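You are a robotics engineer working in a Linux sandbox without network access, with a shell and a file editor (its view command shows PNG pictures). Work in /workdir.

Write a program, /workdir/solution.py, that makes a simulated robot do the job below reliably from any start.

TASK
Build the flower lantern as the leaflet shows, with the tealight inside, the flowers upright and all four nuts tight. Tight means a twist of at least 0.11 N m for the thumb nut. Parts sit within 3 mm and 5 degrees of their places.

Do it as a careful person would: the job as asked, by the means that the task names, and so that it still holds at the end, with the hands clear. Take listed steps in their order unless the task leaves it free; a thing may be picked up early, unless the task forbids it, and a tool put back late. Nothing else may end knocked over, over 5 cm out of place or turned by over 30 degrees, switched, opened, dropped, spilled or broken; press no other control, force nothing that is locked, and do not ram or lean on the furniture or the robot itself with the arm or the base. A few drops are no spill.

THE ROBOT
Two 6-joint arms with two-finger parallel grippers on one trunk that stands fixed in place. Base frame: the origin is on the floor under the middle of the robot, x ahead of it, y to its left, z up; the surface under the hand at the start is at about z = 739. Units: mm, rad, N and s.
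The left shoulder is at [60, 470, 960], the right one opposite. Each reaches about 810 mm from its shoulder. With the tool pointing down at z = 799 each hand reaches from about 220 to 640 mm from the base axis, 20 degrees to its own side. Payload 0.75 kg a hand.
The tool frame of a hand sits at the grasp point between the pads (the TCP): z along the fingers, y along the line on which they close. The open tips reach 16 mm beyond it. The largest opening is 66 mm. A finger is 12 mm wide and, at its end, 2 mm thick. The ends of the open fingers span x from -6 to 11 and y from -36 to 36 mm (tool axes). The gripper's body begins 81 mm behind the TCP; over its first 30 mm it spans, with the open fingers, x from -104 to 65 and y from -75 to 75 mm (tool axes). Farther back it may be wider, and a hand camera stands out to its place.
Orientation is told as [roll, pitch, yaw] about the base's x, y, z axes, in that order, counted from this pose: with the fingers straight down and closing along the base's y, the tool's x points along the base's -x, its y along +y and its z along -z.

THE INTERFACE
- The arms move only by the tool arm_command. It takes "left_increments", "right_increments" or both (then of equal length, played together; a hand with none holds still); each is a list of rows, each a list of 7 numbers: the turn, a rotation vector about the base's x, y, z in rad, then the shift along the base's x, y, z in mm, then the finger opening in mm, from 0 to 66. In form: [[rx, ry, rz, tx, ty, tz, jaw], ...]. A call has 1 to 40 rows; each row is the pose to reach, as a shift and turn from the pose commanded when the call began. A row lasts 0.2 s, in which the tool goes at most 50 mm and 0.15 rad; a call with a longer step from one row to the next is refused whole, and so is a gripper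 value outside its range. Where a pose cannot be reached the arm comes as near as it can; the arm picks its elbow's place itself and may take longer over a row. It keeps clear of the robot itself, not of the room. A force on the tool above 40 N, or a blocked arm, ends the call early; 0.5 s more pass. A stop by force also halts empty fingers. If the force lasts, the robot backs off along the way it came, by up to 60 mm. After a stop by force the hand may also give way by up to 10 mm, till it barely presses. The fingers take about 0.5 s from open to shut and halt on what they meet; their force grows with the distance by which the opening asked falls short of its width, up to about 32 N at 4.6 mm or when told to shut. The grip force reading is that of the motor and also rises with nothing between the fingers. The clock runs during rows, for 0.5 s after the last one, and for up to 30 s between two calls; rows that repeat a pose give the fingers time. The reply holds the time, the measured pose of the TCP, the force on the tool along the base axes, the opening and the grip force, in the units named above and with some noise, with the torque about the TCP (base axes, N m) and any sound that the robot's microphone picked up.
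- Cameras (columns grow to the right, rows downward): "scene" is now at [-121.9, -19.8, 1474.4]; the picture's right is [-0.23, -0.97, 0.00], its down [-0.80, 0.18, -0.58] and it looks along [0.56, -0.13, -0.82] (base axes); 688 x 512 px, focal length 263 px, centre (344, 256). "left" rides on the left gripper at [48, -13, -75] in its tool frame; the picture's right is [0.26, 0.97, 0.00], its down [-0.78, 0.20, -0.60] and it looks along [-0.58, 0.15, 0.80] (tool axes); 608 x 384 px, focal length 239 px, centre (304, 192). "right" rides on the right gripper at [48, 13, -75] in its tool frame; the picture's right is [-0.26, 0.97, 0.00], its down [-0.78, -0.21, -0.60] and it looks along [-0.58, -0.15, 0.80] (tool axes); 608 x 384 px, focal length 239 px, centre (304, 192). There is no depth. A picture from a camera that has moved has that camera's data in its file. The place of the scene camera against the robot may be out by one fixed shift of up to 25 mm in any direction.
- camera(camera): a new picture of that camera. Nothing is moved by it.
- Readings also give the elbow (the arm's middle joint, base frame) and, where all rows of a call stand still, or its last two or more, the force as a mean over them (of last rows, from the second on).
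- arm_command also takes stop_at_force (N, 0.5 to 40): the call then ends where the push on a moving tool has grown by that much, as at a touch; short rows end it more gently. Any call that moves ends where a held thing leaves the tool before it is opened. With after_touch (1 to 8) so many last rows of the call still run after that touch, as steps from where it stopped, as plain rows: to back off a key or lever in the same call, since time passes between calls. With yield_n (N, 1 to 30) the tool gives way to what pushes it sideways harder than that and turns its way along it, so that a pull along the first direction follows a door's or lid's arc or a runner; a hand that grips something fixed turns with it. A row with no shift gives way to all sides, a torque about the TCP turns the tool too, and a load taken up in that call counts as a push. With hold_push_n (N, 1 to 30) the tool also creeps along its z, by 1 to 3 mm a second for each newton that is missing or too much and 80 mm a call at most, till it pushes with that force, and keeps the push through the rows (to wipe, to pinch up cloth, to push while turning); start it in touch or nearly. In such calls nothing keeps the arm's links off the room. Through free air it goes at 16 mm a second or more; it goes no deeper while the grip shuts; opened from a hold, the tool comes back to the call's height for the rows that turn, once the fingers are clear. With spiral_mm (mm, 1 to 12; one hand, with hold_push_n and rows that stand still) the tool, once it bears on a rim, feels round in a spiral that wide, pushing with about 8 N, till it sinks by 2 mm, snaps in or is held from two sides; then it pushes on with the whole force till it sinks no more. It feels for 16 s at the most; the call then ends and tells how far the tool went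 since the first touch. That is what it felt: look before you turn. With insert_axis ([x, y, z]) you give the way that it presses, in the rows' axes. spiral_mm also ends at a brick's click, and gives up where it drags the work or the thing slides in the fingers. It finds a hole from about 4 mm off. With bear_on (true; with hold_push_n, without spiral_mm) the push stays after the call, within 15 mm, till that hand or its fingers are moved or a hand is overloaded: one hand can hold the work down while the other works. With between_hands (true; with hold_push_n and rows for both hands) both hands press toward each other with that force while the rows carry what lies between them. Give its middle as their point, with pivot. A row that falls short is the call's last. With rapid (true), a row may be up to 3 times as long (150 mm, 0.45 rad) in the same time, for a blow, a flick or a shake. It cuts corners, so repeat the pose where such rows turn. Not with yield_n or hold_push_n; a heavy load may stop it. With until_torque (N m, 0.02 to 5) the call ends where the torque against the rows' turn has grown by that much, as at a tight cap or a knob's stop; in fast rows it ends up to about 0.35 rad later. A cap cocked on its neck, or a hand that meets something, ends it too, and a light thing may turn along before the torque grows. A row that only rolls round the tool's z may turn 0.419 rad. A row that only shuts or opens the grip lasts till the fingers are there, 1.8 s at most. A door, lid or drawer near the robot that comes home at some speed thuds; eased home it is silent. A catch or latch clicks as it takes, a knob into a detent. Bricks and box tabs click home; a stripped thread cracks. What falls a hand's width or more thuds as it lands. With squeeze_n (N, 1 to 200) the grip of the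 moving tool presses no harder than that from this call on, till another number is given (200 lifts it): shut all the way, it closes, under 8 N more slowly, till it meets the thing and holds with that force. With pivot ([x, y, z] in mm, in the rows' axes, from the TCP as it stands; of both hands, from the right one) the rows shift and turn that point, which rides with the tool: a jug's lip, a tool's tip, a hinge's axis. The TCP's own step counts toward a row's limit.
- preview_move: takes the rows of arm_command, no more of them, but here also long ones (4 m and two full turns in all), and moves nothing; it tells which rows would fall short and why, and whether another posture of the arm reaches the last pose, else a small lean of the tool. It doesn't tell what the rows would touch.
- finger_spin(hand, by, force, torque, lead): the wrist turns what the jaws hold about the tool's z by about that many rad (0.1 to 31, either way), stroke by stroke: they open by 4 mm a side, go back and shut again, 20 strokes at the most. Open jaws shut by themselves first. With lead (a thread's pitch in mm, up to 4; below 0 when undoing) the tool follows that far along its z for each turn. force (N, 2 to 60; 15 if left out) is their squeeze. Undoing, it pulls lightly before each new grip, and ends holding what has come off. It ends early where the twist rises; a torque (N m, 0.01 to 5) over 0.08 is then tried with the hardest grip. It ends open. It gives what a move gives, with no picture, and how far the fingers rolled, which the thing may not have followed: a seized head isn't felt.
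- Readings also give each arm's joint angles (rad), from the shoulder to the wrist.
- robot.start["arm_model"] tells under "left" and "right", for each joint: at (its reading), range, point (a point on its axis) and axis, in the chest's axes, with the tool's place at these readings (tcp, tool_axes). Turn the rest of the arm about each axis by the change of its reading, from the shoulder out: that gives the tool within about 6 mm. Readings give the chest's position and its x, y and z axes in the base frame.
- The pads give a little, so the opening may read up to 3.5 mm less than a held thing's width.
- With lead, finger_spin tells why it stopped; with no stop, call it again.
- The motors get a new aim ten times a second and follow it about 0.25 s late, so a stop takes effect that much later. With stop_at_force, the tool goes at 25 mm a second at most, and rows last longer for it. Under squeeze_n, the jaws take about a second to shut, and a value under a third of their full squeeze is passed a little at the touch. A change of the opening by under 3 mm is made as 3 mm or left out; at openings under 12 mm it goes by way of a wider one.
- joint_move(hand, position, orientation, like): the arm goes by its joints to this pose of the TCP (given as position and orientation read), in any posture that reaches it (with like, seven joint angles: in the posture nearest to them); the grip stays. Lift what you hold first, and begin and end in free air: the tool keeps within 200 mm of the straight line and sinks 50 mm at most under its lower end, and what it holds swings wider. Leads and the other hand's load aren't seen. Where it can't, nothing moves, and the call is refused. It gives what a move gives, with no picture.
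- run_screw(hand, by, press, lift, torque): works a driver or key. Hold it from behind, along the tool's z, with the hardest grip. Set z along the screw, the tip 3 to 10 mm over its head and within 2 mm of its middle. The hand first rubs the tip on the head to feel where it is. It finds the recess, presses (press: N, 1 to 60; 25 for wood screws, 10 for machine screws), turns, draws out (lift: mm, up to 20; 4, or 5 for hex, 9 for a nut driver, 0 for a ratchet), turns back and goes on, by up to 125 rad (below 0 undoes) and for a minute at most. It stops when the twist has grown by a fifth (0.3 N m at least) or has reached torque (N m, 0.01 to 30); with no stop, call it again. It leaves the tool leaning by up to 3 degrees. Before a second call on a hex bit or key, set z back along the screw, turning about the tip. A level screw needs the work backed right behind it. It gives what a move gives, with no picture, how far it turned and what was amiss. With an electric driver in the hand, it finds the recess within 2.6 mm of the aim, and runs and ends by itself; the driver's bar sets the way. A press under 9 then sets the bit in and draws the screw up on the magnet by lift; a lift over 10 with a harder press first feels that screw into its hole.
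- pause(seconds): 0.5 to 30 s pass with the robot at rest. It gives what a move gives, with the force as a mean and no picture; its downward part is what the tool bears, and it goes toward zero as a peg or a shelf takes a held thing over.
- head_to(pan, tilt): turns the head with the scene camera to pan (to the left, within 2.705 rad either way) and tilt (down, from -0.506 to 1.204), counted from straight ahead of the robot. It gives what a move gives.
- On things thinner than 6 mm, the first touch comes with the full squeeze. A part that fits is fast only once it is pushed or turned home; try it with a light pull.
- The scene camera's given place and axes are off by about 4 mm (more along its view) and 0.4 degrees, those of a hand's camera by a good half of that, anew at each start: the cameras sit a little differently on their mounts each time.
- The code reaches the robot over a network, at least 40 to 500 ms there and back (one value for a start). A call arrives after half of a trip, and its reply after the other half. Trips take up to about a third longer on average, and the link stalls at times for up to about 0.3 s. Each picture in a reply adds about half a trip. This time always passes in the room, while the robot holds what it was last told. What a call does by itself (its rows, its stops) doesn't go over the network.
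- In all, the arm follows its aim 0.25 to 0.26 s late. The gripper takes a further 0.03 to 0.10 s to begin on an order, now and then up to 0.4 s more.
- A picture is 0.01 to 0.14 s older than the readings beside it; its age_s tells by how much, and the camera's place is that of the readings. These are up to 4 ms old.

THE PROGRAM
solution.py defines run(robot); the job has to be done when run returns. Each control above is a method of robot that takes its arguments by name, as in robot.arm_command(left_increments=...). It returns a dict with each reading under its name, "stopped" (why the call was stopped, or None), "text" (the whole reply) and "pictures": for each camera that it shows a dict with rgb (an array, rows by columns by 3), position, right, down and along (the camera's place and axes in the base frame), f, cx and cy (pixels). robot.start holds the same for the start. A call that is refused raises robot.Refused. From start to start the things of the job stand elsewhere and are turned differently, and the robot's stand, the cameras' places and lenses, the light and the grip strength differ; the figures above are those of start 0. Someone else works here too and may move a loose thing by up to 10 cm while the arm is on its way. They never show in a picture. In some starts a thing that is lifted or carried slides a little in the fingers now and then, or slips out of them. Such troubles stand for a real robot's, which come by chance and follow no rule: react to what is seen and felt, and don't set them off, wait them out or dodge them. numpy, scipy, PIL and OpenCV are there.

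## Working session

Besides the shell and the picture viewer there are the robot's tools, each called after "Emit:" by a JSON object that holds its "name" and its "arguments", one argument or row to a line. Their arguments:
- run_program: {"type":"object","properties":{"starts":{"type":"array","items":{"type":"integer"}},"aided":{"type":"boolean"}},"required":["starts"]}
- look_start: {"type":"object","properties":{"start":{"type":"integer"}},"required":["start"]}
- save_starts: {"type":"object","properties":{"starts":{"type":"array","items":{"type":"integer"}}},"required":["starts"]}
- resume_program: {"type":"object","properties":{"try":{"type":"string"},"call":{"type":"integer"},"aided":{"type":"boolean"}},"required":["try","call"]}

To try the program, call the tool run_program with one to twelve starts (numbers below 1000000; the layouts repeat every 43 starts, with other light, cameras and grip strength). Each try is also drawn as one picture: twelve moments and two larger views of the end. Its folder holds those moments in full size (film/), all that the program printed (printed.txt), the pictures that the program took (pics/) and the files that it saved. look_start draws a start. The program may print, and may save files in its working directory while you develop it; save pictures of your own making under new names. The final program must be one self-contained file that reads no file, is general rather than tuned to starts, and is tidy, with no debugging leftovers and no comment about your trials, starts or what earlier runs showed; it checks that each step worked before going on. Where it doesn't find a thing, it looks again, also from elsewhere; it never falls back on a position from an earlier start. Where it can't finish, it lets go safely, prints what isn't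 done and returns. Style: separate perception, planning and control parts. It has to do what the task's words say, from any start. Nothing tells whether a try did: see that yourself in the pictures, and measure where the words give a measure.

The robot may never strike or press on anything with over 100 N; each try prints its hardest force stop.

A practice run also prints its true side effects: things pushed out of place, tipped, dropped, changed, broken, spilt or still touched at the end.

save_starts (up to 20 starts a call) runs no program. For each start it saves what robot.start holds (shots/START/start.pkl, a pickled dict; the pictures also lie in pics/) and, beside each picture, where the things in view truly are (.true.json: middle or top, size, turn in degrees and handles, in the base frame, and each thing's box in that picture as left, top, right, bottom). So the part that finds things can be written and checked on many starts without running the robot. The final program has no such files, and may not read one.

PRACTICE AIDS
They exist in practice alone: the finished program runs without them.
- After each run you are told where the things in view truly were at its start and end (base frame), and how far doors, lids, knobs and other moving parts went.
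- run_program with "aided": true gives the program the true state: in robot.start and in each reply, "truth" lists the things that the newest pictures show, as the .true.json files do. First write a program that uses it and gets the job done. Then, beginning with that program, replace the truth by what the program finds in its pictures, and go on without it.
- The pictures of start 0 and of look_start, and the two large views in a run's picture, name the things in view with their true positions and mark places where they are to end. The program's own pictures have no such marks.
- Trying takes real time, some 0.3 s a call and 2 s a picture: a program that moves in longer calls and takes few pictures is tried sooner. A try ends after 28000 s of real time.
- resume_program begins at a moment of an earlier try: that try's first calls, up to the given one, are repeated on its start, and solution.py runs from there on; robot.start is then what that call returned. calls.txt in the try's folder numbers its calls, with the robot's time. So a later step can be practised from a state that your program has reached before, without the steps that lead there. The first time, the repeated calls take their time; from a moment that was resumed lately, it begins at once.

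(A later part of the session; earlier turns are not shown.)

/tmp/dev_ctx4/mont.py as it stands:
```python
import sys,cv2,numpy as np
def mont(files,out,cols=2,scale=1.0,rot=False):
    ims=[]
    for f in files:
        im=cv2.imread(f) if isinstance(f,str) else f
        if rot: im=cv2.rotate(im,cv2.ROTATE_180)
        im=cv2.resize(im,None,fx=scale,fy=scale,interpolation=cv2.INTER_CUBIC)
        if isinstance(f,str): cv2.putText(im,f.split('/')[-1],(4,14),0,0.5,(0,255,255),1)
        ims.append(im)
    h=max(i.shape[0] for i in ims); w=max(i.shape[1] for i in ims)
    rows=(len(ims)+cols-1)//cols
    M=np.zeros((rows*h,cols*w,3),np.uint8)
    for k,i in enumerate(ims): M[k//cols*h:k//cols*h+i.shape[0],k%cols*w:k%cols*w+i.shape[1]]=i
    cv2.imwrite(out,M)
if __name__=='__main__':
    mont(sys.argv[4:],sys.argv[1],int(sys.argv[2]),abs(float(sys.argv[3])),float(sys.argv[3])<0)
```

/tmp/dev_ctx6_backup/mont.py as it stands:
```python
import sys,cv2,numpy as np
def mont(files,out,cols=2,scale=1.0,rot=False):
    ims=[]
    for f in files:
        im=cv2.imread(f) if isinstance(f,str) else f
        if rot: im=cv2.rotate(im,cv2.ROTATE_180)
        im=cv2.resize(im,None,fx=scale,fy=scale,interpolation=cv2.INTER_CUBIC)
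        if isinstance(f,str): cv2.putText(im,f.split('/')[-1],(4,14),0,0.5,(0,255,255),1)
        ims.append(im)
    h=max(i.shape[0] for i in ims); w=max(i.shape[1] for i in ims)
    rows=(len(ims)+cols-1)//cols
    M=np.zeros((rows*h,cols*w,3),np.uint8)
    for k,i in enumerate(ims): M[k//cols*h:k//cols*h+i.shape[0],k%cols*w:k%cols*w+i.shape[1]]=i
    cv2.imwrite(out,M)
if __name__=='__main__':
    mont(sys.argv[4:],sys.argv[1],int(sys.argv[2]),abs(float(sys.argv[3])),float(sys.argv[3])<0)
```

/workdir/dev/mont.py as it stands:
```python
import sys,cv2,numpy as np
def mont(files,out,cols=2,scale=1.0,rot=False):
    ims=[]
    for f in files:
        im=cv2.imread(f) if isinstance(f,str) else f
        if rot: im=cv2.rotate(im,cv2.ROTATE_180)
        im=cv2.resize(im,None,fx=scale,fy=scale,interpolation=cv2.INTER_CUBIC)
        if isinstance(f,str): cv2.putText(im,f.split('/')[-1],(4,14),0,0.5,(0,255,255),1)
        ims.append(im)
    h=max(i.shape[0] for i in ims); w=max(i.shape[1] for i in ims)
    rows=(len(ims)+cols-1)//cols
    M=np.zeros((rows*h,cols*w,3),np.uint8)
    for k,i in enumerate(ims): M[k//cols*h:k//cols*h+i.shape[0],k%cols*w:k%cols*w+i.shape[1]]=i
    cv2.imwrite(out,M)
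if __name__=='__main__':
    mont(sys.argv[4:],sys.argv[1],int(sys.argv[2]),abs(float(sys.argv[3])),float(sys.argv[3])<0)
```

```bash
cd /workdir; cat dev/p7_arm.py dev/p9_task.py
```

```text
# ======================================================================================
# Control: one arm
# ======================================================================================

class Arm:
    """Moves a tool to true poses, making up for the sag and the friction of the arm's joints."""

    # A joint rests at its command plus its sag, give or take its friction; both grow with the weight's lever.
    SAG = np.array([0, 15.5, 7.4, 45, 22, 0]) / 1000
    FRICTION = np.array([2.6, 6.2, 6.1, 1.4, 2.9, 3.7]) / 1000
    LOAD_FRICTION = np.array([0, 8.6, 0.8, 3, 3.8, 0]) / 1000

    def __init__(self, robot, side):
        self.robot, self.side = robot, side
        mount = inverse(self.read_pose(robot.start)) @ camera_pose(robot.start["pictures"][side])
        self.kinematics = Kinematics((60, 470 * SIDES[side], 960), mount)
        self.bias = np.zeros(6)    # what the commands need besides, learnt on the way
        self.balance = np.ones(3)  # the camera's white balance
        self.jaw = FULL_OPENING
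        self.read(robot.start)
        self.order = self.read_pose(robot.start)  # the commanded pose

    def read_pose(self, reply):
        return pose(reply[self.side + "_position"], tool_axes(*reply[self.side + "_orientation"]))

    def read(self, reply):
        self.joints = self.kinematics.solve(self.read_pose(reply))
        self.angles = list(reply[self.side + "_joint angles"])
        self.opening = reply[self.side + "_grip_width"]
        self.force = np.array(reply[self.side + "_ft_force"])
        self.twist = -self.read_pose(reply)[:3, 2] @ reply[self.side + "_torque"]

    @property
    def tool(self):
        return self.kinematics.true_tool(self.joints)

    @property
    def command(self):
        return self.kinematics.solve(self.order)

    def look(self):
        view = View(self.robot.camera(camera=self.side)["pictures"][self.side], self.side, self.kinematics, self.opening)
        view.balance = self.balance
        return view

    def band(self, q):
        """The middle and the half width of the commands under which the joints rest at q."""
        levers = self.kinematics.weight_arms(q + self.kinematics.errors[:6])
        return q - self.SAG * levers + self.bias, self.FRICTION + self.LOAD_FRICTION * abs(levers)

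    def strain(self):
        """Where each command stands in its band: beyond -1 and 1 the joint pushes against something."""
        middle, half = self.band(self.joints)
        return (self.command - middle) / half

    def take_charge(self):
        """Commands the arm to stay where it is, so that the commanded pose is known exactly."""
        self.order = self.kinematics.forward(self.band(self.joints)[0])
        position, orientation = self.order[:3, 3], Rotation.from_matrix(self.order[:3, :3] @ POINTING_DOWN).as_euler("xyz")
        try:
            self.read(self.robot.joint_move(hand=self.side, position=position.tolist(), orientation=orientation.tolist(), like=self.angles))
        except self.robot.Refused as refusal:
            print(f"The {self.side} arm keeps its command: {refusal}")

    def postures(self, poses):
        postures = [self.kinematics.reading_for(T) for T in poses]
        if any(q is None for q in postures):
            raise Trouble(f"a pose is out of the {self.side} arm's reach")
        return postures

    def commands(self, postures, speed):
        """Commanded joint angles, row by row, that lead the joints through the postures."""
        stations, strain = [self.taut(postures[0] - self.joints)], self.strain().clip(-1, 1)
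        for before, q in zip([self.joints, *postures], postures):
            strain = np.where(abs(q - before) > 4e-4, np.sign(q - before), strain)
            middle, half = self.band(q)
            stations.append(middle + strain * half)
        fine = np.vstack([stations[0], *(np.linspace(a, b, 2 + int(abs(b - a).max() / 0.05))[1:]
                                         for a, b in zip(stations, stations[1:]))])
        tools = [self.kinematics.forward(q) for q in fine]
        steps = np.array([difference(b, a) for a, b in zip(tools, tools[1:])])
        cost = np.maximum(np.linalg.norm(steps[:, :3], axis=1) / (0.2 * speed), np.linalg.norm(steps[:, 3:], axis=1) / 0.135)
        reached = np.r_[0, np.cumsum(cost + 1e-9)]
        marks = np.linspace(0, reached[-1], int(reached[-1]) + 2)
        if len(marks) > 2:
            marks = np.insert(marks, -1, 0.25 * marks[-2] + 0.75 * marks[-1])
        rows = np.array([np.interp(marks[1:], reached, column) for column in fine.T]).T
        return np.vstack([self.ramp(stations[0]), rows]) if abs(stations[0] - self.command).max() > 0.003 else rows

    def taut(self, step):
        """The command at which no joint has moved yet, but all are about to make their step."""
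        middle, half = self.band(self.joints)
        slack = (abs(step) > 4e-4) & (np.sign(step) * self.strain() < 0.8)
        return np.where(slack, middle + 0.8 * np.sign(step) * half, self.command)

    def ramp(self, command):
        """Commanded joint angles, row by row, that lead straight to a command."""
        return np.linspace(self.command, command, 2 + int(abs(command - self.command).max() / 0.04))[1:]

    def play(self, poses, **options):
        """Commands the poses, one a row, in one call; tells why it was stopped, if it was."""
        steps = [difference(T, self.order) for T in poses]
        for before, step in zip(steps, steps[1:]):
            if before[3:] @ step[3:] < -1:  # past half a turn
                step[3:] -= 2 * np.pi * unit(step[3:])
        rows = [[*map(float, step[3:]), *map(float, step[:3]), float(self.jaw)] for step in steps]
        reply = self.robot.arm_command(**{self.side + "_increments": rows}, **options)
        self.read(reply)
        self.order = poses[-1]
        stopped = "out of reach" if "out of reach" in reply["text"] else reply["stopped"]
        if stopped:
            self.take_charge()
        return stopped

    def send(self, commands, bearing=False):
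        """Plays commanded joint angles; bearing tells that the tool may press on something at their end."""
        before, passed = self.joints, np.vstack([self.command, commands])
        for first in range(0, len(commands), 38):
            stopped = self.play([self.kinematics.forward(q) for q in commands[first:first + 38]])
            if stopped:
                raise Trouble(f"the {self.side} arm was stopped: {stopped}")
        if not bearing:
            went, last, strain = self.joints - before, passed[-1] - passed[max(len(passed) - 3, 0)], self.strain()
            expected = np.where((abs(went) > 0.004) & (went * last > 0), np.sign(went), strain.clip(-1, 1))
            self.bias += 0.3 * ((strain - expected) * self.band(self.joints)[1]).clip(-0.01, 0.01)

    def relax(self):
        """Takes back what the commands lie beyond the thing that the tool bears on."""
        middle, half = self.band(self.joints)
        self.play([self.kinematics.forward(q) for q in self.ramp(middle + 0.5 * half * self.strain().clip(-1, 1))])

    def roll(self, angle, pace=0.4, sink=0.0, **options):
        """Turns the wrist alone, by pace a row, while the command sinks by sink."""
        shares = np.linspace(0, 1, 2 + int(abs(angle) / pace))[1:]
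        return self.play([raised(self.order @ pose(axes=rot_z(share * angle)), -share * sink) for share in shares], **options)

    def set_jaw(self, opening, **options):
        self.jaw = float(np.clip(opening, 0, FULL_OPENING))
        self.roll(0, **options)

    def follow(self, poses, speed=200, bearing=False):
        self.send(self.commands(self.postures(poses), speed), bearing)

    def line(self, T, speed=100, bearing=False):
        self.follow(between(self.tool, T), speed, bearing)

    def miss(self, T, point):
        """By what shift of the point (given in the tool's frame) and what turn the tool misses T."""
        return difference(T @ pose(point), self.tool @ pose(point))

    def settle(self, T, point=(0, 0, 0), across=0.5, along=1.5, angle=0.012, tries=4, bearing=False):
        """Nudges the joints until the point lies within across (level) and along (in height) of its place."""
        allowed = np.array([across, across, along, angle, angle, angle])
        for k in range(tries):
            miss = self.miss(T, point)
            if np.hypot(*miss[:2]) < across and (abs(miss) < allowed).all() or (miss[2] < -1 and self.force[2] > 9):
                break
            self.nudge(miss * (1 if k < 2 else 0.6), point, allowed, bearing)

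    def nudge(self, miss, point, allowed, bearing):
        """One small step, preferring joints that need not turn back."""
        q = self.joints + self.kinematics.deviation(self.joints)
        slopes = self.kinematics.jacobian(q, apply(self.kinematics.forward(q), point)) / allowed[:, None]
        half, strain, best = self.band(self.joints)[1], self.strain().clip(-1, 1), (np.inf, None)
        for used in np.array(list(itertools.product((True, False), repeat=6))[:-1]):
            step, part = np.zeros(6), slopes[:, used]
            step[used] = np.linalg.solve(part.T @ part + np.eye(used.sum()) / 0.1 ** 2, part.T @ (miss / allowed))
            scatter = (0.2 * half.clip(max=0.006) + 0.12 * half * abs(np.sign(step) - strain)) * used * np.linalg.norm(slopes, axis=0)
            best = min(best, (((slopes @ step - miss / allowed) ** 2).sum() + scatter @ scatter, step), key=lambda pair: pair[0])
        step = best[1]
        change = step + half * np.where(step != 0, np.sign(step) - strain, 0)
        self.send(self.ramp(self.command + change), bearing)


# ======================================================================================
# The job
# ======================================================================================

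MOST_STEPS, MOST_TROUBLES, MOST_TROUBLES_IN_A_ROW, MOST_DRAGS_IN_A_ROW = 90, 12, 4, 5


class Builder:
    """Does, step by step, what the state of the bench calls for."""

    def __init__(self, robot):
        arms = {side: Arm(robot, side) for side in SIDES}
        self.bench = Bench()
        self.planner = Planner(self.bench, {side: arm.kinematics for side, arm in arms.items()})
        self.hands = {side: Hand(arm, self.planner) for side, arm in arms.items()}
        self.surveys = self.drags = 0  # the drags since a part was last built in
        self.early_views = []  # kept until the arms are calibrated
        self.calibrated = self.started = False

    def hand(self, side):
        """The hand of that side, with the other one out of its way."""
        for hand in self.hands.values():
            if hand.side != side:
                hand.park()
        return self.hands[side]

    def calibrate(self, views):
        """Finds the cameras' colour casts, the arms' errors and the board, by which the frame is levelled."""
        for side, hand in self.hands.items():
            own = [view for view in views if view.side == side]
            hand.arm.balance = white_balance(own)
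            for view in own:
                view.balance = hand.arm.balance
        calibrate(views, [view.free for view in views])
        board = find_board(views)
        self.bench.board = levelled(board)
        for hand in self.hands.values():
            hand.arm.kinematics.stand = self.bench.board @ inverse(board)
        for view in views:
            view.locate()
        self.calibrated = True

    def look_round(self):
        """Surveys the bench with both hands, and again from elsewhere while a part is missing."""
        for hand in self.hands.values():
            hand.withdraw()
        views = []
        for _ in range(2):
            views += [view for side in SIDES for view in self.hand(side).survey(self.surveys)]
            self.surveys += 1
            if not self.calibrated:
                self.early_views += views
                self.calibrate(self.early_views)
                self.early_views = []
            take_stock(views, self.bench, [hand.part for hand in self.hands.values() if hand.part], not self.started)
            if not any(self.bench.missing(shape) for shape in SEATS):
                break

    def shift(self, sites, parts, users=None):
        """Shifts one of the parts, or else a neighbour that keeps the hands from it; tells whether it could."""
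        plans = [sites.shifting(part, users) for part in parts]
        if all(plan[0] == np.inf for plan in plans):
            plans += [sites.shifting(other, keep_clear=[part]) for part in parts for other in self.planner.hindering(part)]
        cost, part, side, grip, place = min(plans, key=lambda plan: plan[0])
        if cost == np.inf:
            return False
        log("SHIFT", part.shape.name, txt(part.pose), "->", txt(place), side, "%.0f" % np.degrees(grip.tilt), "%.1f" % cost)
        self.hand(side).take(part, grip)
        self.hands[side].put([place])
        return True

    def set_down(self, hand):
        """Stands what a hand holds on a free place, a pane in a rack."""
        part, bench = hand.part, self.bench
        if part.shape is PANE:
            places = [rack.pose for rack in bench.racks if all(np.linalg.norm(pane.middle - rack.middle) > 50 for pane in bench.loose(PANE))]
        else:
            holds = [(0, hand.side, held, hand.grip.width) for held in hand.ways_held()]
            places = [self.planner.setting_down(part, holds, [(hand.side, hand.grip)])[2]]
        if not places or places[0] is None:
            raise Trouble(f"no place was found for the {part.shape.name}")
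        self.hand(hand.side).put(places)

    def go_on_with(self, hand):
        """Builds in, or else sets down, what a hand holds after some trouble."""
        shape = hand.part.shape
        if shape is self.bench.due() and hand.grip in BUILDING_GRIPS[shape] and (shape is PANE or not hand.part.retried):
            hand.part.retried = True
            for seat in self.bench.open_seats(shape):
                if hand.seating(seat) is not None:
                    return self.hand(hand.side).build(seat)
        self.set_down(hand)

    def retighten(self, nut):
        grip, obstacles = BUILDING_GRIPS[NUT][0], self.planner.obstacles(nut)
        cost, side = min((self.planner.building(side, NUT, nut.seat, grip.held, grip.width, obstacles)[0], side) for side in SIDES)
        if cost == np.inf:
            raise Trouble("a nut on its rod is out of reach")
        self.hand(side).return_to(nut)
        self.hands[side].screw_down(nut)

    def move_lantern(self, sites):
        """Clears the lantern's route of one part or, if it is clear, drags the lantern."""
        blockers = sites.blockers()
        if blockers:
            sizes = sorted({part.shape.radius for part in blockers}, reverse=True)
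            if not any(self.shift(sites, [part for part in blockers if part.shape.radius == size]) for size in sizes):
                raise Trouble(f"the {blockers[0].shape.name} can't be cleared out of the lantern's way")
            return
        if self.drags >= MOST_DRAGS_IN_A_ROW:
            raise Trouble(f"no place for the lantern lets the hands build in the {self.bench.due().name}")
        self.drags += 1
        side, grip, route = self.planner.dragging(sites.shifts[sites.next_route])
        log("DRAG", txt(self.bench.base.pose), route[-1], len(route), "of", len(sites.next_route), side, grip.point, "%.0f" % np.degrees(grip.tilt))
        self.hand(side).drag(grip, route)

    def step(self):
        bench, planner, shape = self.bench, self.planner, self.bench.due()
        for hand in self.hands.values():
            if hand.part is not None:
                return self.go_on_with(hand)
        for nut in bench.built(NUT):
            if not nut.tight:
                return self.retighten(nut)
        if shape is None:
            return
        if not bench.loose(shape):
            raise Trouble(f"no {shape.name} was found")
        self.started = True
        sites = Sites(planner)
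        if sites.hopeless():
            raise Trouble(f"the {shape.name}'s seat is out of the hands' reach")
        if len(sites.next_route) > 1:
            return self.move_lantern(sites)
        options = planner.building_options(shape)
        for seat, ways in options.items():
            plan = planner.direct(bench.loose(shape), ways)
            if plan is not None:
                part, side, grip = plan
                log("BUILD", shape.name, txt(part.pose), "seat", seat, side, "%.0f" % np.degrees(grip.tilt))
                self.hand(side).take(part, grip)
                self.drags = 0
                return self.hands[side].build(seat)
        users = [way[1:] for way in next(iter(options.values()))[:6]]
        if users and shape is not PANE and self.shift(sites, bench.loose(shape), users):
            return
        sites = Sites(planner, stay=False)
        if len(sites.next_route) == 1:
            raise Trouble(f"no way was found to build in the {shape.name}")
        self.move_lantern(sites)

    def undone(self):
        left = [f"{len(self.bench.open_seats(shape))} x {shape.name} not built in" for shape in SEATS if self.bench.open_seats(shape)]
        return left + ["a nut not tight" for nut in self.bench.built(NUT) if not nut.tight]

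    def work(self, setbacks):
        """Builds until all is done or there has been too much trouble, that is, one of the setbacks."""
        troubles, in_a_row, unsure = 0, 0, True
        for hand in self.hands.values():
            hand.arm.take_charge()
        for _ in range(MOST_STEPS):
            if not self.undone() or troubles >= MOST_TROUBLES or in_a_row >= MOST_TROUBLES_IN_A_ROW:
                break
            try:
                if unsure:
                    self.look_round()
                self.step()
                in_a_row, unsure = 0, False
            except setbacks as trouble:
                print(f"Trouble: {trouble}.")
                log_trouble()
                troubles, in_a_row, unsure = troubles + 1, in_a_row + 1, True

    def finish(self, setbacks):
        """Sets down whatever is still held and takes the hands away."""
        for hand in self.hands.values():
            try:
                hand.withdraw()
                if hand.part is not None:
                    self.set_down(hand)
                    hand.park()
            except setbacks as trouble:
                print(f"Trouble: {trouble}.")


def run(robot):
    builder, setbacks = Builder(robot), (Trouble, robot.Refused)
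    builder.work(setbacks)
    builder.finish(setbacks)
    print("Not done: " + ", ".join(builder.undone()) + "." if builder.undone() else "The lantern is built.")
```

```bash
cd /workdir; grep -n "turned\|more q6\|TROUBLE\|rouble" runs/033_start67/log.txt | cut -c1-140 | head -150
```

```text
47:  89  150 TROUBLE <run_path>.Trouble: the lantern is not where it was ['work', 'step', 'step', 'move_lantern', 'drag', 'locate_lantern']
423: 526  724    turned 10.809748281000878 0.03966484379425966 [-2.9 -4.7  0.6] False
426: 533  734    turned 16.200563655135962 0.03620157398160181 [-1.5  0.   1.1] False
430: 542  745    turned 21.58264487993821 0.015080562968354059 [1.9 3.  0.8] False
433: 549  754    turned 26.960874243941213 -0.006444079071345548 [0.5 1.7 0. ] False
437: 559  767    turned 32.34050952619804 0.003527766654310662 [ 1.6  1.8 -0.2] False
450: 577  785    more q6 2.47 0.14 [ 0.6 -0.6  0.2]
451: 578  785    more q6 2.50 0.12 [-3.2 -6.4  0.3]
452: 579  786    more q6 2.52 0.11 [0.8 1.3 0.7]
453: 580  787    more q6 2.55 0.08 [ 0.8 -0.2 -0.1]
454: 581  788    more q6 2.57 0.07 [3.5 2.7 2.4]
455: 582  788    more q6 2.60 0.05 [1.8 2.5 1.9]
456: 583  789    more q6 2.63 0.04 [3.4 1.5 4.1]
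457: 584  790    more q6 2.66 0.02 [1.2 0.4 3. ]
458: 584  790    turned 37.69250155265359 0.01902402486246127 [1.2 0.4 3. ] False
462: 592  798    more q6 -2.55 0.21 [-1.7 -3.9 -0.6]
463: 593  799    more q6 -2.52 0.22 [ 0.5 -2.4 -0.7]
464: 593  799    turned 37.86888812958919 0.22300872988973175 [ 0.5 -2.4 -0.7] True
491: 624  848    turned 10.78707896010373 0.0023434438747434085 [-0.3  0.4  0.5] False
494: 631  858    turned 16.1729667066013 0.01926634035199904 [ 3.2  2.9 -0.1] False
498: 639  868    turned 21.562365447734283 0.012164890686461503 [1.  0.8 0.5] False
502: 648  880    turned 26.959035814449575 0.03269418264016521 [-1.6 -2.8  0. ] False
506: 656  890    turned 32.34437619216136 0.0047870732406954985 [3.3 4.7 4.7] False
519: 674  908    more q6 2.47 0.11 [ 1.  -0.9  0.5]
520: 675  909    more q6 2.49 0.18 [1.2 0.1 1.1]
521: 676  910    more q6 2.52 0.15 [1.6 0.9 1.8]
522: 677  910    more q6 2.54 0.18 [3.5 0.6 1.6]
523: 678  911    more q6 2.56 0.20 [2.3 1.7 4.6]
524: 679  912    more q6 2.59 0.23 [-3.5 -3.6 -1. ]
525: 679  912    turned 37.6303821822207 0.22528143144747856 [-3.5 -3.6 -1. ] True
567: 730  986    turned 10.78994030222253 -0.003596011914799647 [ 0.2 -0.2  0.1] False
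571: 741  999    turned 16.165569539394564 -0.013968417618349084 [-1.8 -3.5  0.4] False
574: 748 1008    turned 21.554134917756862 0.013178685671049286 [2.1 1.  0.3] False
577: 755 1018    turned 26.945687105179893 -0.008367374841076965 [-0.1  1.2  0.2] False
581: 764 1029    turned 32.321939314109514 -0.010745761187116181 [-3.1 -4.9 -0.5] False
596: 784 1048    turned 37.652693416024036 0.024039435891366093 [ 0.4  1.  -0.4] False
636: 830 1086    turned 43.051150288548115 0.00940529793610777 [-1.5 -1.3  0.6] False
676: 873 1122    turned 48.44994667196014 0.021524451441571214 [-0.7 -0.9  0. ] False
716: 916 1159    turned 53.847856788367444 0.036268257142388266 [ 0.3  1.4 -0.2] False
756: 959 1194    turned 59.24569881117427 -0.001164750099605552 [ 0.1  0.  -0.3] False
795:1001 1229    turned 64.64606962126594 0.009470344846039848 [-0.1  0.4 -0.2] False
835:1044 1265    turned 70.03496565817834 -0.001372556638541057 [-1.6 -2.7  0.6] False
874:1086 1300    turned 75.42005507555017 0.009842142223989313 [-0.7 -1.1  0.2] False
913:1128 1334    turned 80.81866308410856 0.014971042034962117 [-0.7 -1.1 -0.4] False
916:1133 1339 TROUBLE <run_path>.Trouble: the nut doesn't get tight ['work', 'step', 'step', 'build', 'screw_on', 'screw_down']
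961:1242 1467    turned None 0.022406440826796995 [-1.7 -1.2  1.3] False
1000:1284 1503    turned None 0.01655236499666024 [-0.5 -0.7 -0.5] False
1039:1326 1538    turned None 0.05209909408931762 [-0.8 -2.5  0.3] False
1079:1369 1574    turned None -0.00036225209145511006 [-2.5 -3.6 -0.3] False
1118:1411 1609    turned None 0.03142899199667619 [-0.7 -1.6 -0.4] False
1157:1453 1643    turned None 0.0087407596532615 [0.1 0.1 0.5] False
1197:1497 1680    turned None 0.029178556134604485 [-1.  -1.5 -1. ] False
1236:1539 1714    turned None 0.008470046353636648 [-0.8 -1.5  0.6] False
1275:1581 1749    turned None 0.052945039828715734 [-0.6 -1.4  0.7] False
1314:1623 1784    turned None -0.0024997557890497762 [0.3 1.5 0.6] False
1354:1669 1822    turned None -0.0053813034338475495 [-0.6 -1.4  0.2] False
1393:1711 1857    turned None -0.005466299957845569 [ 1.1 -0.5 -0.1] False
1432:1753 1892    turned None -0.009936062235053054 [ 0.1 -1.1  0.3] False
1471:1795 1928    turned None 0.057010067126936834 [-1.3 -1.9  0.7] False
1474:1800 1932 TROUBLE <run_path>.Trouble: the nut doesn't get tight ['work', 'step', 'step', 'retighten', 'screw_down']
```

```bash
cd /workdir; sed -n 575,640p runs/033_start67/log.txt | cut -c1-150
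```

```text
 753 1014    nut gap 0.21 [ 0.4 -0.6  0.4] 0.71 [-0.92  0.65 18.87]
 753 1014         true [297.0, -69.0, 868.0] 0.0 180 mine-true [ 4.1 -4.4 -1.2]
 755 1018    turned 26.945687105179893 -0.008367374841076965 [-0.1  1.2  0.2] False
 760 1023    nut gap 0.73 [-0.9  0.3  1.1] 0.68 [-1.82  1.04 18.51]
 760 1023         true [296.0, -69.0, 868.0] 59.0 180 mine-true [ 4.2 -4.1 -0.7]
 762 1025    settled [-1.  -1.8  0.3 -4.7  1.9 -0. ] [ 0.3  0.7  0.6  6.  -3.4 -4.6]
 764 1029    turned 32.321939314109514 -0.010745761187116181 [-3.1 -4.9 -0.5] False
 769 1034    nut gap -0.32 [-0.8  1.3 -0.5] 0.72 [-2.25 -0.13 20.65]
 769 1034         true [296.0, -68.0, 868.0] 103.0 180 mine-true [ 3.4 -3.8 -1.7]
 771 1036    settled [-2.  -0.9 -0.8 -7.4  2.5 -0. ] [ 0.3 -0.3 -0.4 -1.4  0.5 -2.9]
 774 1040    step q6 1.14 0.04 [ 0.3 -1.7 -0.2]
 775 1041    step q6 1.29 0.01 [-0.4 -3.9 -0.2]
 776 1042    step q6 1.44 0.01 [-1.1 -3.4 -0.8]
 777 1043    step q6 1.59 -0.02 [1.9 0.  0.5]
 778 1044    step q6 1.74 0.05 [ 0.5 -1.5 -0.8]
 779 1044    step q6 1.89 0.04 [-1.9 -3.2 -0.9]
 780 1045    step q6 2.04 0.00 [-1.1 -2.1 -1.2]
 781 1046    step q6 2.19 -0.01 [ 1.3 -0.5  0. ]
 782 1047    step q6 2.34 -0.01 [1.9 0.1 2. ]
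 783 1047    step q6 2.49 0.03 [-0.9 -0.8 -0.1]
 784 1048    step q6 2.64 0.02 [ 0.4  1.  -0.4]
 784 1048    turned 37.652693416024036 0.024039435891366093 [ 0.4  1.  -0.4] False
 789 1053    nut gap 0.32 [-1.6 -1.3  1.2] 0.68 [-0.07 -0.66 20.83]
 789 1053         true [294.0, -69.0, 868.0] 153.0 180 mine-true [ 3.8 -4.1 -1.1]
 793 1057    settled [-0.4  0.4 -1.7 10.4 -4.8  0. ] [ 0.8  0.3  1.6  3.3 -7.2  0.3]
 795 1058    step q6 -2.54 -0.01 [1.1 2.2 3.1]
 796 1059    step q6 -2.39 0.04 [-3.6 -3.5 -0.1]
 797 1060    step q6 -2.24 0.01 [0.7 0.8 0.2]
 798 1061    step q6 -2.09 0.04 [0.5 0.5 1.9]
 799 1062    step q6 -1.94 0.02 [-0.5 -0.3 -0.3]
 800 1062    step q6 -1.80 0.01 [-0.3  2.3  1.9]
 801 1063    step q6 -1.65 0.01 [-1.1 -1.1  0. ]
 802 1064    step q6 -1.49 0.04 [-1.9 -0.6  0.5]
 803 1065    step q6 -1.34 0.05 [-0.9  0.  -0.3]
 804 1066    step q6 -1.19 0.02 [-0.1  1.4 -0.6]
 805 1066    step q6 -1.05 0.01 [0.  0.6 0.8]
 806 1067    step q6 -0.89 0.03 [1.2 3.6 2.7]
 807 1068    step q6 -0.74 0.00 [-0.6  0.6 -1. ]
 808 1069    step q6 -0.59 0.04 [ 0.8  2.5 -0.4]
 809 1070    step q6 -0.44 0.02 [2.4 3.7 0.8]
 810 1070    step q6 -0.29 0.02 [ 2.   2.7 -0.5]
 811 1071    step q6 -0.14 -0.01 [ 1.6  0.  -0.2]
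 812 1072    step q6 0.01 0.02 [ 0.7 -0.1 -0.2]
 813 1073    step q6 0.16 -0.01 [0.4 1.1 1.3]
 814 1074    step q6 0.31 0.03 [-0.3  1.1 -0.5]
 815 1074    step q6 0.46 0.04 [-0.3 -1.  -0.9]
 816 1075    step q6 0.61 0.01 [-1.2 -2.6  0.2]
 817 1076    step q6 0.76 0.02 [-0.6 -1.1  1. ]
 818 1077    step q6 0.91 -0.00 [ 0.5  1.4 -0.7]
 819 1077    step q6 1.06 -0.01 [ 0.  -0.7  0.5]
 820 1078    step q6 1.21 0.02 [ 0.  -0.7 -0.1]
 821 1079    step q6 1.36 -0.02 [-0.7 -1.6  0.6]
 822 1080    step q6 1.51 -0.04 [-1.5 -1.5 -0.1]
 823 1081    step q6 1.66 0.01 [1.4 2.2 0.6]
 824 1082    step q6 1.81 0.02 [-0.6 -1.9 -0.2]
 825 1082    step q6 1.96 0.03 [-1.1 -1.8  0.8]
 826 1083    step q6 2.11 -0.02 [-1.1 -3.   0.8]
 827 1084    step q6 2.26 -0.01 [1.1 0.9 1.4]
 828 1085    step q6 2.41 0.03 [-2.  -3.3 -0.5]
 829 1086    step q6 2.56 0.01 [-1.  -2.4  0.2]
 830 1086    step q6 2.71 0.01 [-1.5 -1.3  0.6]
 830 1086    turned 43.051150288548115 0.00940529793610777 [-1.5 -1.3  0.6] False
 835 1091    nut gap 1.21 [-1.6  1.9  1.5] 0.64 [-1.47 -2.89 18.07]
 835 1091         true [292.0, -68.0, 868.0] -144.0 180 mine-true [ 4.2 -3.1 -0.2]
 836 1092    settled [-2.7  1.8  0.2  0.9  2.1 -0. ] [ -0.4   0.    0.1  -0.2   2.2 -12. ]
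 838 1094    step q6 -2.55 0.02 [3.4 4.  4.1]
```

```bash
cd /workdir; grep -n "turned\|TROUBLE" runs/033_start109/log.txt | cut -c1-140 | head -70; cat runs/033_start67/watch.txt | tail -12
```

```text
361: 427  662    turned 10.783534211922143 0.023662186174351868 [-1.3 -3.   0.2] False
364: 434  673    turned 16.160706312686795 0.02321262815755726 [5.3 5.8 4.1] False
367: 441  684    turned 21.539356898403454 0.0003869289880325245 [-0.8 -0.9  0.4] False
370: 448  695    turned 26.933252186897345 0.023676614177474686 [-2.8 -5.5  0.3] False
374: 458  709    turned 32.319817029451904 0.036895168890567105 [ 1.1  1.1 -0.3] False
393: 481  735    turned 37.12549631411067 0.2053579144785117 [3.7 3.5 6.6] True
435: 531  811    turned 10.780717112706501 -0.0244288809462584 [-1.9 -3.7  0. ] False
439: 539  823    turned 16.172608976533173 0.002386892195813291 [ 1.1  1.9 -0.3] False
443: 548  836    turned 21.56214990846189 0.019264186609683667 [-1.6 -3.4 -0.5] False
447: 559  851    turned 26.955088762363776 -0.007234207655774901 [-2.  -6.   0.5] False
450: 566  862    turned 32.34147634524009 0.011065250999735703 [-2.1 -4.1 -0.6] False
473: 593  892    turned 37.35690497903968 0.22401903502041173 [0.2 2.5 6.1] True
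515: 646  981    turned 10.776907456669802 -0.009375457576780117 [-1.4  3.8  1. ] False
518: 653  992    turned 16.155827738169968 -0.008437961445129602 [ 0.6 -0.5 -0.5] False
521: 660 1003    turned 21.523192877364774 -0.02996326459713806 [-0.5  1.5  0.1] False
524: 667 1014    turned 26.904596185184875 -0.008594336701719803 [ 1.9 -2.5 -0.6] False
528: 675 1026    turned 32.28740113236797 0.01007303348233676 [ 1.  -0.7  0.1] False
542: 693 1047    turned 37.640610231889525 -0.0003378950180302557 [ 1.4 -2.1 -0.8] False
581: 735 1089    turned 43.03410608985507 0.010969822195889123 [-1.   2.4 -0.9] False
621: 778 1131    turned 48.42407407319977 0.03884516533981629 [-2.5  2.5  0.1] False
660: 820 1172    turned 53.817957293254636 0.0022861361044651195 [ 2.  -3.4  1.4] False
699: 862 1214    turned 59.20908864408026 -0.04886509309600514 [ 0.6 -0.8  0.9] False
739: 905 1257    turned 64.60089558636741 0.02608095525037249 [-2.4  4.4  0. ] False
778: 947 1298    turned 69.99332747871992 -0.0028049043651049307 [0.1 0.2 0.2] False
817: 989 1340    turned 75.3888935239668 -0.009917871794570203 [ 3.  -4.6  0.2] False
857:1032 1384    turned 80.77979697269608 0.03707705542400005 [-1.7  3.3 -0.2] False
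860:1037 1389 TROUBLE <run_path>.Trouble: the nut doesn't get tight ['work', 'step', 'step', 'build', 'screw_on', 'screw_down']
904:1145 1542    turned None 0.03900923414720002 [ 0.4 -0.1  3.6] False
943:1187 1585    turned None 0.011055308303470051 [ 1.1 -2.5  1.6] False
982:1229 1626    turned None 0.009424595980782305 [-0.2 -1.2 -0.6] False
1021:1271 1668    turned None 0.00031536195568171666 [ 1.3 -2.2  0.1] False
1061:1315 1712    turned None -0.0011631592949380818 [-1.9  3.6  0.5] False
1100:1357 1753    turned None -0.020636145010377027 [ 0.8 -0.9  0.3] False
1139:1399 1795    turned None 0.02202647401734267 [ 1.2 -0.6  0.9] False
1178:1441 1836    turned None -0.009798816885037327 [ 0.6 -0.3  1.2] False
1218:1487 1882    turned None 0.019759366832612438 [ 0.  -0.2 -0.4] False
1257:1529 1924    turned None 0.018649661022992946 [-0.2  1.9  0.2] False
1297:1572 1968    turned None 0.03243267688494555 [ 0.9 -3.7  1.7] False
1336:1614 2009    turned None 0.051166886324308075 [ 0.9 -1.2 -0.1] False
1376:1658 2053    turned None -0.011830223834917889 [-2.1  1.4 -1.3] False
1419:1704 2099    turned None -0.012038050098624957 [-0.9 -0.1  1.1] False
1422:1709 2104 TROUBLE <run_path>.Trouble: the nut doesn't get tight ['work', 'step', 'step', 'retighten', 'screw_down']
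469 645 pane@135 14.0 0
470 647 pane@135 -1.0 0
549 754 post@0 2.0 1
549 754 pane@45 1.0 2
551 756 post@0 0.0 0
551 756 pane@45 -1.0 0
649 880 post@0 2.0 1
649 880 pane@-45 1.0 1
649 880 pane@45 1.0 1
650 881 post@0 0.0 0
650 881 pane@-45 -1.0 0
650 881 pane@45 -1.0 0
```

```bash
cd /workdir; sed -n 526,576p runs/033_start67/log.txt | cut -c1-150; echo ......; sed -n 474,530p runs/033_start109/log.txt | cut -c1-150
```

```text
 683  915    lantern (356.4 -73.0 750.6 yaw -45.4 tilt 0.2) [ -0.7   2.9   0.7   3.    2.8 -64.6] 0.76 1957
 683  915         true [353.0, -69.0, 809.0] -45.0 0 mine-true [ 3.6 -3.9  1.1]
 683  915 sites 3.6 [(356, -73)]
 683  915 SHIFT nut (607.2 -278.4 740.1 yaw -0.0 tilt 1.0) -> (291.7 -273.3 750.7 yaw -0.6 tilt 0.0) right -10 4.5
 686  927    locate nut (607.1 -278.5 739.0 yaw -0.0 tilt 0.1) [-0.1 -0.1 -1.  18.2  3.3  0. ] 0.81 311
 686  927         true [605.0, -272.0, 747.0] 111.0 180 mine-true [ 2.1 -6.5 -2.2]
 690  931    at grip [ -0.7  -0.6   0.1 -11.8   0.3   2.8]
 691  932    width 17.0
 692  932    gripped [-0.3 -0.7  0.2 -1.   2.7  0.3] 0.68 165
 694  934    held [-0.5 -0.   1.1  1.   1.5  7.4] 0.74 165
 694  934         true [605.0, -272.0, 771.0] 111.0 180 mine-true [ 1.9 -5.3 -3.8]
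 696  941    held [ 0.5  0.2 -1.1 -0.8 -0.1  7.6] 0.70 168
 696  941         true [284.0, -271.0, 788.0] -24.0 180 mine-true [ 3.  -3.1 -1.5]
 698  944    put -2.7 [-5.  -7.2 12.1]
 702  947    locate nut (290.8 -274.7 749.7 yaw 44.5 tilt 0.0) [-1.1 -0.1 -1.1  0.2  0.5 -0. ] 0.85 301
 702  947         true [288.0, -272.0, 756.0] -23.0 180 mine-true [ 2.8 -2.7 -0.6]
 702  947 sites 3.4 [(356, -73)]
 702  947 BUILD nut (290.8 -274.7 749.7 yaw 44.5 tilt 0.0) seat 2 right 0
 704  950    locate nut (291.0 -275.1 749.4 yaw 44.5 tilt 0.1) [ 0.2 -0.4 -0.2 -0.1  0.6  0. ] 0.82 309
 704  950         true [288.0, -272.0, 756.0] -23.0 180 mine-true [ 3.  -3.1 -0.8]
 708  955    at grip [ 0.1 -0.5  0.6 -3.6  8.1 -5.9]
 709  956    width 17.9
 710  956    gripped [-0.6 -0.6  0.4  0.3  2.8 -0.1] 0.92 177
 712  957    held [-0.1  0.1 -0.  -0.5  1.3  5.9] 0.81 180
 712  957         true [289.0, -270.0, 780.0] -24.0 180 mine-true [ 2.7 -3.6 -1.4]
 714  964    held [-0.3  0.1 -0.  -0.   2.3  4.9] 0.76 180
 714  964         true [341.0, -68.0, 922.0] 157.0 180 mine-true [ 4.1 -4.2 -0.9]
 714  964    lantern (356.0 -72.4 749.3 yaw -45.2 tilt 0.2) [-0.4  0.5 -1.3 -1.   0.2  3.5] 0.65 908
 714  964         true [353.0, -69.0, 809.0] -45.0 0 mine-true [ 3.2 -3.3 -0.2]
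 717  968    held [-0.1 -0.1  0.1  0.4  1.5  6.1] 0.71 180
 717  968         true [296.0, -70.0, 880.0] 158.0 180 mine-true [ 3.9 -3.7 -0.4]
 717  968    lantern (356.5 -72.5 749.6 yaw -45.3 tilt 0.2) [ 0.6 -0.   0.3  1.2  0.3 -2. ] 0.89 344
 717  968         true [353.0, -69.0, 809.0] -45.0 0 mine-true [ 3.8 -3.4  0.1]
 718  969    above [ 0.2  0.   0.8 -1.  -2.2  0. ] [0.2 0.9 2. ] [ 0.2  -1.69  4.28  0.5  -4.52 -0.06]
 719  970    on rod -7.4 [ 0.2 -0.9  4.2]
 722  974    held [-0.4 -0.3  0.3 -0.1  2.3 10.1] 0.72 171
 722  974         true [297.0, -69.0, 868.0] -156.0 180 mine-true [ 3.6 -4.2 -2.2]
 722  974    height -0.7
 726  979    nut gap 0.27 [ 0.4 -0.6  0.9] 0.69 [ 0.31  0.92 16.78]
 726  979         true [297.0, -69.0, 868.0] -156.0 180 mine-true [ 3.8 -3.7 -1.1]
 728  981    settled [ 0.7 -0.6  2.4  1.7 -0.5  0. ] [-0.1 -0.6 -0.5  4.5 -2.3 -3.3]
 730  986    turned 10.78994030222253 -0.003596011914799647 [ 0.2 -0.2  0.1] False
 735  991    nut gap 0.68 [-0.1  0.4  1. ] 0.70 [-0.76  0.58 20.99]
 735  991         true [297.0, -69.0, 868.0] -105.0 180 mine-true [ 3.6 -3.4 -0.7]
 739  994    settled [-0.4 -0.9 -2.2  5.6 -0.8  0. ] [ 0.2  0.2  1.3  7.6 -0.8  0.4]
 741  999    turned 16.165569539394564 -0.013968417618349084 [-1.8 -3.5  0.4] False
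 746 1004    nut gap 0.41 [ 0.1 -0.4  0.3] 0.65 [-0.39 -0.03 18.26]
 746 1004         true [297.0, -69.0, 868.0] -52.0 180 mine-true [ 3.7 -3.8 -1. ]
 748 1008    turned 21.554134917756862 0.013178685671049286 [2.1 1.  0.3] False
 753 1014    nut gap 0.21 [ 0.4 -0.6  0.4] 0.71 [-0.92  0.65 18.87]
 753 1014         true [297.0, -69.0, 868.0] 0.0 180 mine-true [ 4.1 -4.4 -1.2]
......
 597  896    lantern (325.7 -1.8 748.6 yaw 31.7 tilt 0.1) [  0.8  -0.7  -0.7   2.8  -2.5 -11.3] 0.81 1546
 597  896         true [331.0, -1.0, 810.0] -58.0 0 mine-true [-5.5 -0.8 -1.9]
 597  896 sites 6.8 [(326, -2)]
 597  896 SHIFT nut (527.4 -299.1 746.8 yaw 6.2 tilt 81.7) -> (475.2 84.0 748.1 yaw -0.2 tilt 0.0) right -80 9.1
 599  907    locate nut (526.4 -298.8 747.2 yaw 4.2 tilt 87.6) [ -1.    0.3   0.4  -7.7 102.9 -37.5] 0.76 278
 599  907         true [538.0, -297.0, 751.0] -84.0 90 mine-true [-5.9 -1.3 -3.5]
 602  911    at grip [0.5 0.5 0.5 4.6 1.6 1.5]
 603  912    width 17.1
 604  912    gripped [-0.8  0.2 -1.   1.2  4.4  5.4] 0.79 165
 606  915    held [ 0.1 -0.1 -0.4 -1.1  1.1  8.2] 0.87 162
 606  915         true [539.0, -297.0, 777.0] -84.0 89 mine-true [-6.8 -1.  -2. ]
 608  921    held [-0.1  0.1  0.2 -2.5  0.7  2.4] 0.92 162
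 608  921         true [481.0, 86.0, 791.0] 146.0 147 mine-true [-5.2 -1.2 -0.7]
 610  925    put 1.7 [-6.2 -7.1  7.6]
 614  929    locate nut (473.7 81.2 747.8 yaw -105.4 tilt 0.1) [-1.6 -4.7 -0.3  1.3  0.4 -0.1] 0.83 282
 614  929         true [479.0, 82.0, 756.0] 144.0 180 mine-true [-5.3 -0.8 -2.4]
 614  929 sites 3.5 [(326, -2)]
 614  929 BUILD nut (473.7 81.2 747.8 yaw -105.4 tilt 0.1) seat 0 left 0
 617  939    locate nut (474.7 80.6 748.1 yaw -105.4 tilt 0.0) [ 0.9 -0.7  0.3 -1.3  0.2 -0. ] 0.93 310
 617  939         true [479.0, 82.0, 756.0] 144.0 180 mine-true [-4.3 -1.4 -2.1]
 625  948    at grip [ 0.5 -0.4  1.3  0.4 -3.6 -0. ]
 626  949    width 17.9
 627  949    gripped [ 0.4  0.2 -0.4 -0.3  1.9  0.2] 0.95 177
 629  951    held [ 0.1 -0.   0.   0.4  1.3 -2.7] 0.99 174
 629  951         true [479.0, 82.0, 782.0] 144.0 180 mine-true [-4.5 -0.9 -2.5]
 631  958    held [-0.2  0.2  0.3 -1.   0.5 -5.5] 0.77 180
 631  958         true [342.0, 52.0, 922.0] -70.0 179 mine-true [-5.4  0.4 -2. ]
 631  958    lantern (325.1 -1.7 748.5 yaw 31.2 tilt 0.2) [-0.6  0.1 -0.1  0.4 -0.7 -8.2] 0.79 802
 631  958         true [331.0, -1.0, 810.0] -58.0 0 mine-true [-6.1 -0.7 -2. ]
 634  961    held [ 0.1 -0.1 -0.   0.7  0.9 -4.2] 0.76 174
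 634  961         true [343.0, 53.0, 882.0] -71.0 180 mine-true [-4.8  0.2 -2.4]
 634  961    lantern (325.1 -1.9 748.2 yaw 31.0 tilt 0.2) [ 0.  -0.2 -0.3 -1.2 -0.6 -3.8] 0.71 700
 634  961         true [331.0, -1.0, 810.0] -58.0 0 mine-true [-6.1 -0.8 -2.3]
 635  963    above [ 0.3 -0.1  0.2  2.  -1.1  1.8] [ 0.1 -0.7  2.6] [-0.13  1.06 -1.41 -0.54  1.48 -1.43]
 636  964    on rod -5.9 [0.1 0.2 2.2]
 639  969    held [-0.4 -0.2 -2.3 -0.4 -0.6 -1.2] 0.66 168
 639  969         true [344.0, 54.0, 868.0] -3.0 177 mine-true [-4.6 -0.7  0.2]
 639  969    height 3.1
 643  974    nut gap 1.46 [ 0.1  0.  -1.6] 0.60 [ 0.38  2.95 16.48]
 643  974         true [344.0, 53.0, 868.0] -3.0 180 mine-true [-5.4  0.1 -1.6]
 644  976    settled [-2.8 -0.9  1.5 -4.   7.  -0. ] [ -0.7  -0.1  -0.5  -6.7  -2.  -14.1]
 646  981    turned 10.776907456669802 -0.009375457576780117 [-1.4  3.8  1. ] False
 651  986    nut gap 2.47 [ 0.5 -1.2  1.6] 0.69 [-0.18 -1.17 17.78]
 651  986         true [344.0, 52.0, 868.0] 37.0 180 mine-true [-4.9 -0.1 -0.6]
 653  992    turned 16.155827738169968 -0.008437961445129602 [ 0.6 -0.5 -0.5] False
 658  998    nut gap 2.11 [-1.1  1.2  0.2] 0.69 [-0.62  1.05 18.87]
 658  998         true [343.0, 53.0, 868.0] 82.0 180 mine-true [-5.   0.2 -0.9]
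 660 1003    turned 21.523192877364774 -0.02996326459713806 [-0.5  1.5  0.1] False
 665 1009    nut gap 2.43 [-0.  -0.   0.9] 0.69 [-0.74  0.1  19.25]
 665 1009         true [343.0, 53.0, 868.0] 133.0 180 mine-true [-5.   0.1 -0.6]
 667 1014    turned 26.904596185184875 -0.008594336701719803 [ 1.9 -2.5 -0.6] False
 672 1020    nut gap 1.85 [0.6 0.7 0. ] 0.71 [-0.7   0.82 20.74]
 672 1020         true [344.0, 54.0, 868.0] 174.0 180 mine-true [-5.4 -0.2 -1.2]
 673 1022    settled [-0.9  0.6 -2.7 -8.1 -0.4 -0. ] [ -0.1   0.4   0.2  -6.    0.1 -11.7]
 675 1026    turned 32.28740113236797 0.01007303348233676 [ 1.  -0.7  0.1] False
 680 1032    nut gap 1.78 [-0.7  0.7  0.5] 0.68 [ 0.06  0.05 17.79]
 680 1032         true [343.0, 55.0, 868.0] -141.0 180 mine-true [-5.1 -0.5 -1.3]
```

```bash
cd /workdir; for s in 45 46 50 54 63 67 109 72; do echo "== $s"; grep -B1 -A0 " height " runs/033_start$s/log.txt | grep -v "^--" | cut -c1-110; done; grep -n "NUT" dev/p2_shapes.py
```

```text
== 45
 534  763         true [353.0, -10.0, 872.0] -29.0 0 mine-true [ 7.   1.1 -2.3]
 534  763    height 3.3
 634  888         true [401.0, -64.0, 872.0] 51.0 0 mine-true [ 6.7  1.1 -2.6]
 634  888    height 3.7
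 730 1014         true [289.0, -54.0, 872.0] 62.0 0 mine-true [ 6.8  0.9 -3.2]
 730 1014    height 3.2
 819 1128         true [333.0, -119.0, 872.0] -55.0 0 mine-true [ 6.9  1.3 -2.5]
 819 1128    height 4.0
== 46
 386  594         true [354.0, 12.0, 872.0] -74.0 0 mine-true [2.6 3.8 1.8]
 386  594    height 4.8
 502  750         true [333.0, -65.0, 872.0] -168.0 0 mine-true [3.5 4.1 1.1]
 502  750    height 3.8
 611  915         true [256.0, -41.0, 872.0] 118.0 0 mine-true [2.7 3.5 1.6]
 611  915    height 4.0
 792 1192         true [288.0, 26.0, 872.0] 69.0 0 mine-true [1.9 3.3 1.6]
 792 1192    height 4.2
== 50
 481  630         true [397.0, -38.0, 872.0] 60.0 0 mine-true [ 0.9 -1.5  1.5]
 481  630    height 4.5
 580  750         true [321.0, -68.0, 872.0] 151.0 0 mine-true [ 0.4 -1.8  0.2]
 580  750    height 4.0
 704  889         true [294.0, 9.0, 872.0] 24.0 0 mine-true [ 1.1 -1.2  0.8]
 704  889    height 4.4
 817 1026         true [373.0, 26.0, 872.0] 48.0 0 mine-true [ 0.7 -1.2  2.6]
 817 1026    height 5.6
== 54
 631 1139         true [451.0, -90.0, 872.0] -135.0 0 mine-true [-1.7  2.3 -1.2]
 631 1139    height 5.2
 722 1289         true [440.0, -170.0, 872.0] 40.0 0 mine-true [-1.4  2.3 -2.1]
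 722 1289    height 5.3
 810 1436         true [382.0, -78.0, 872.0] 6.0 0 mine-true [-1.2  2.2 -0.9]
 810 1436    height 4.5
 890 1573         true [351.0, -154.0, 872.0] -131.0 0 mine-true [-1.6  1.1 -1.6]
 890 1573    height 5.2
== 63
 456  708         true [405.0, -43.0, 872.0] 9.0 0 mine-true [3.  6.1 2.5]
 456  708    height 5.2
 708 1113         true [286.0, -53.0, 876.0] 112.0 18 mine-true [2.5 5.5 1.8]
 708 1113    height 7.4
 781 1242         true [292.0, -45.0, 873.0] 113.0 23 mine-true [3.  3.8 0.8]
 781 1242    height 3.4
 912 1418         true [375.0, -126.0, 872.0] -40.0 0 mine-true [3.3 6.  2.5]
 912 1418    height 5.1
1020 1582         true [298.0, -129.0, 872.0] 103.0 0 mine-true [3.6 4.9 2.4]
1020 1582    height 4.5
== 67
 520  715         true [339.0, -9.0, 872.0] 58.0 0 mine-true [ 4.2 -4.5 -0.3]
 520  715    height 4.0
 618  838         true [404.0, -63.0, 872.0] -66.0 0 mine-true [ 3.7 -4.6 -1. ]
 618  838    height 4.9
 722  974         true [297.0, -69.0, 868.0] -156.0 180 mine-true [ 3.6 -4.2 -2.2]
 722  974    height -0.7
== 109
 421  651         true [389.0, -11.0, 872.0] 14.0 0 mine-true [-5.9 -1.6 -2.4]
 421  651    height 3.3
 521  797         true [279.0, 10.0, 872.0] 24.0 0 mine-true [-5.2 -1.4 -1.7]
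 521  797    height 4.4
 639  969         true [344.0, 54.0, 868.0] -3.0 177 mine-true [-4.6 -0.7  0.2]
 639  969    height 3.1
== 72
 547  982         true [354.0, -107.0, 872.0] 142.0 0 mine-true [ 3.3 -1.5  0.4]
 547  982    height 4.9
136:NUT_RADIUS, NUT_HEIGHT = 10.0, 11.5
168:    shape = Shape("nut", "gold", 1.5, 0).drum(NUT_RADIUS, NUT_HEIGHT - 1.2, 0.6 * UP)
169:    for level, face in ((0, -UP), (NUT_HEIGHT, UP)):
170:        shape.circle(2.75, UP * level, face, 0, "any").circle(NUT_RADIUS - 0.6, UP * level, face, 0)
179:BASE, POST, ROOF, NUT, TEALIGHT = base_shape(), post_shape(), roof_shape(), nut_shape(), tealight_shape()
189:    if shape in (POST, NUT) and not upright:
```

```bash
cd /workdir; ls runs/033_start67 runs/033_start67/film; python3 dev/dm.py 033_start67 712 730; cat dev/dm.py
```

```text
runs/033_start67:
calls.pkl
calls.txt
dbg
film
film.png
log.txt
pics
printed.txt
solution.py
state
watch.txt

runs/033_start67/film:
00_0s.png
01_50s.png
02_121s.png
03_199s.png
04_329s.png
05_504s.png
06_692s.png
07_952s.png
08_1171s.png
09_1442s.png
10_1685s.png
11_2010s.png
7
# dm.py RUN first last [name] : montage of debug crops
import sys,glob; sys.path.insert(0,'/workdir/dev')
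from mont import mont
r,a,b=sys.argv[1],int(sys.argv[2]),int(sys.argv[3]); n=sys.argv[4] if len(sys.argv)>4 else ''
F=[f for f in sorted(glob.glob('/workdir/runs/%s/dbg/*%s*.jpg'%(r,n))) if a<=int(f.split('/')[-1][:4])<=b]
import cv2
mont([cv2.imread(f) for f in F[:20]],'/tmp/m.png',min(5,len(F))); print(len(F))
```

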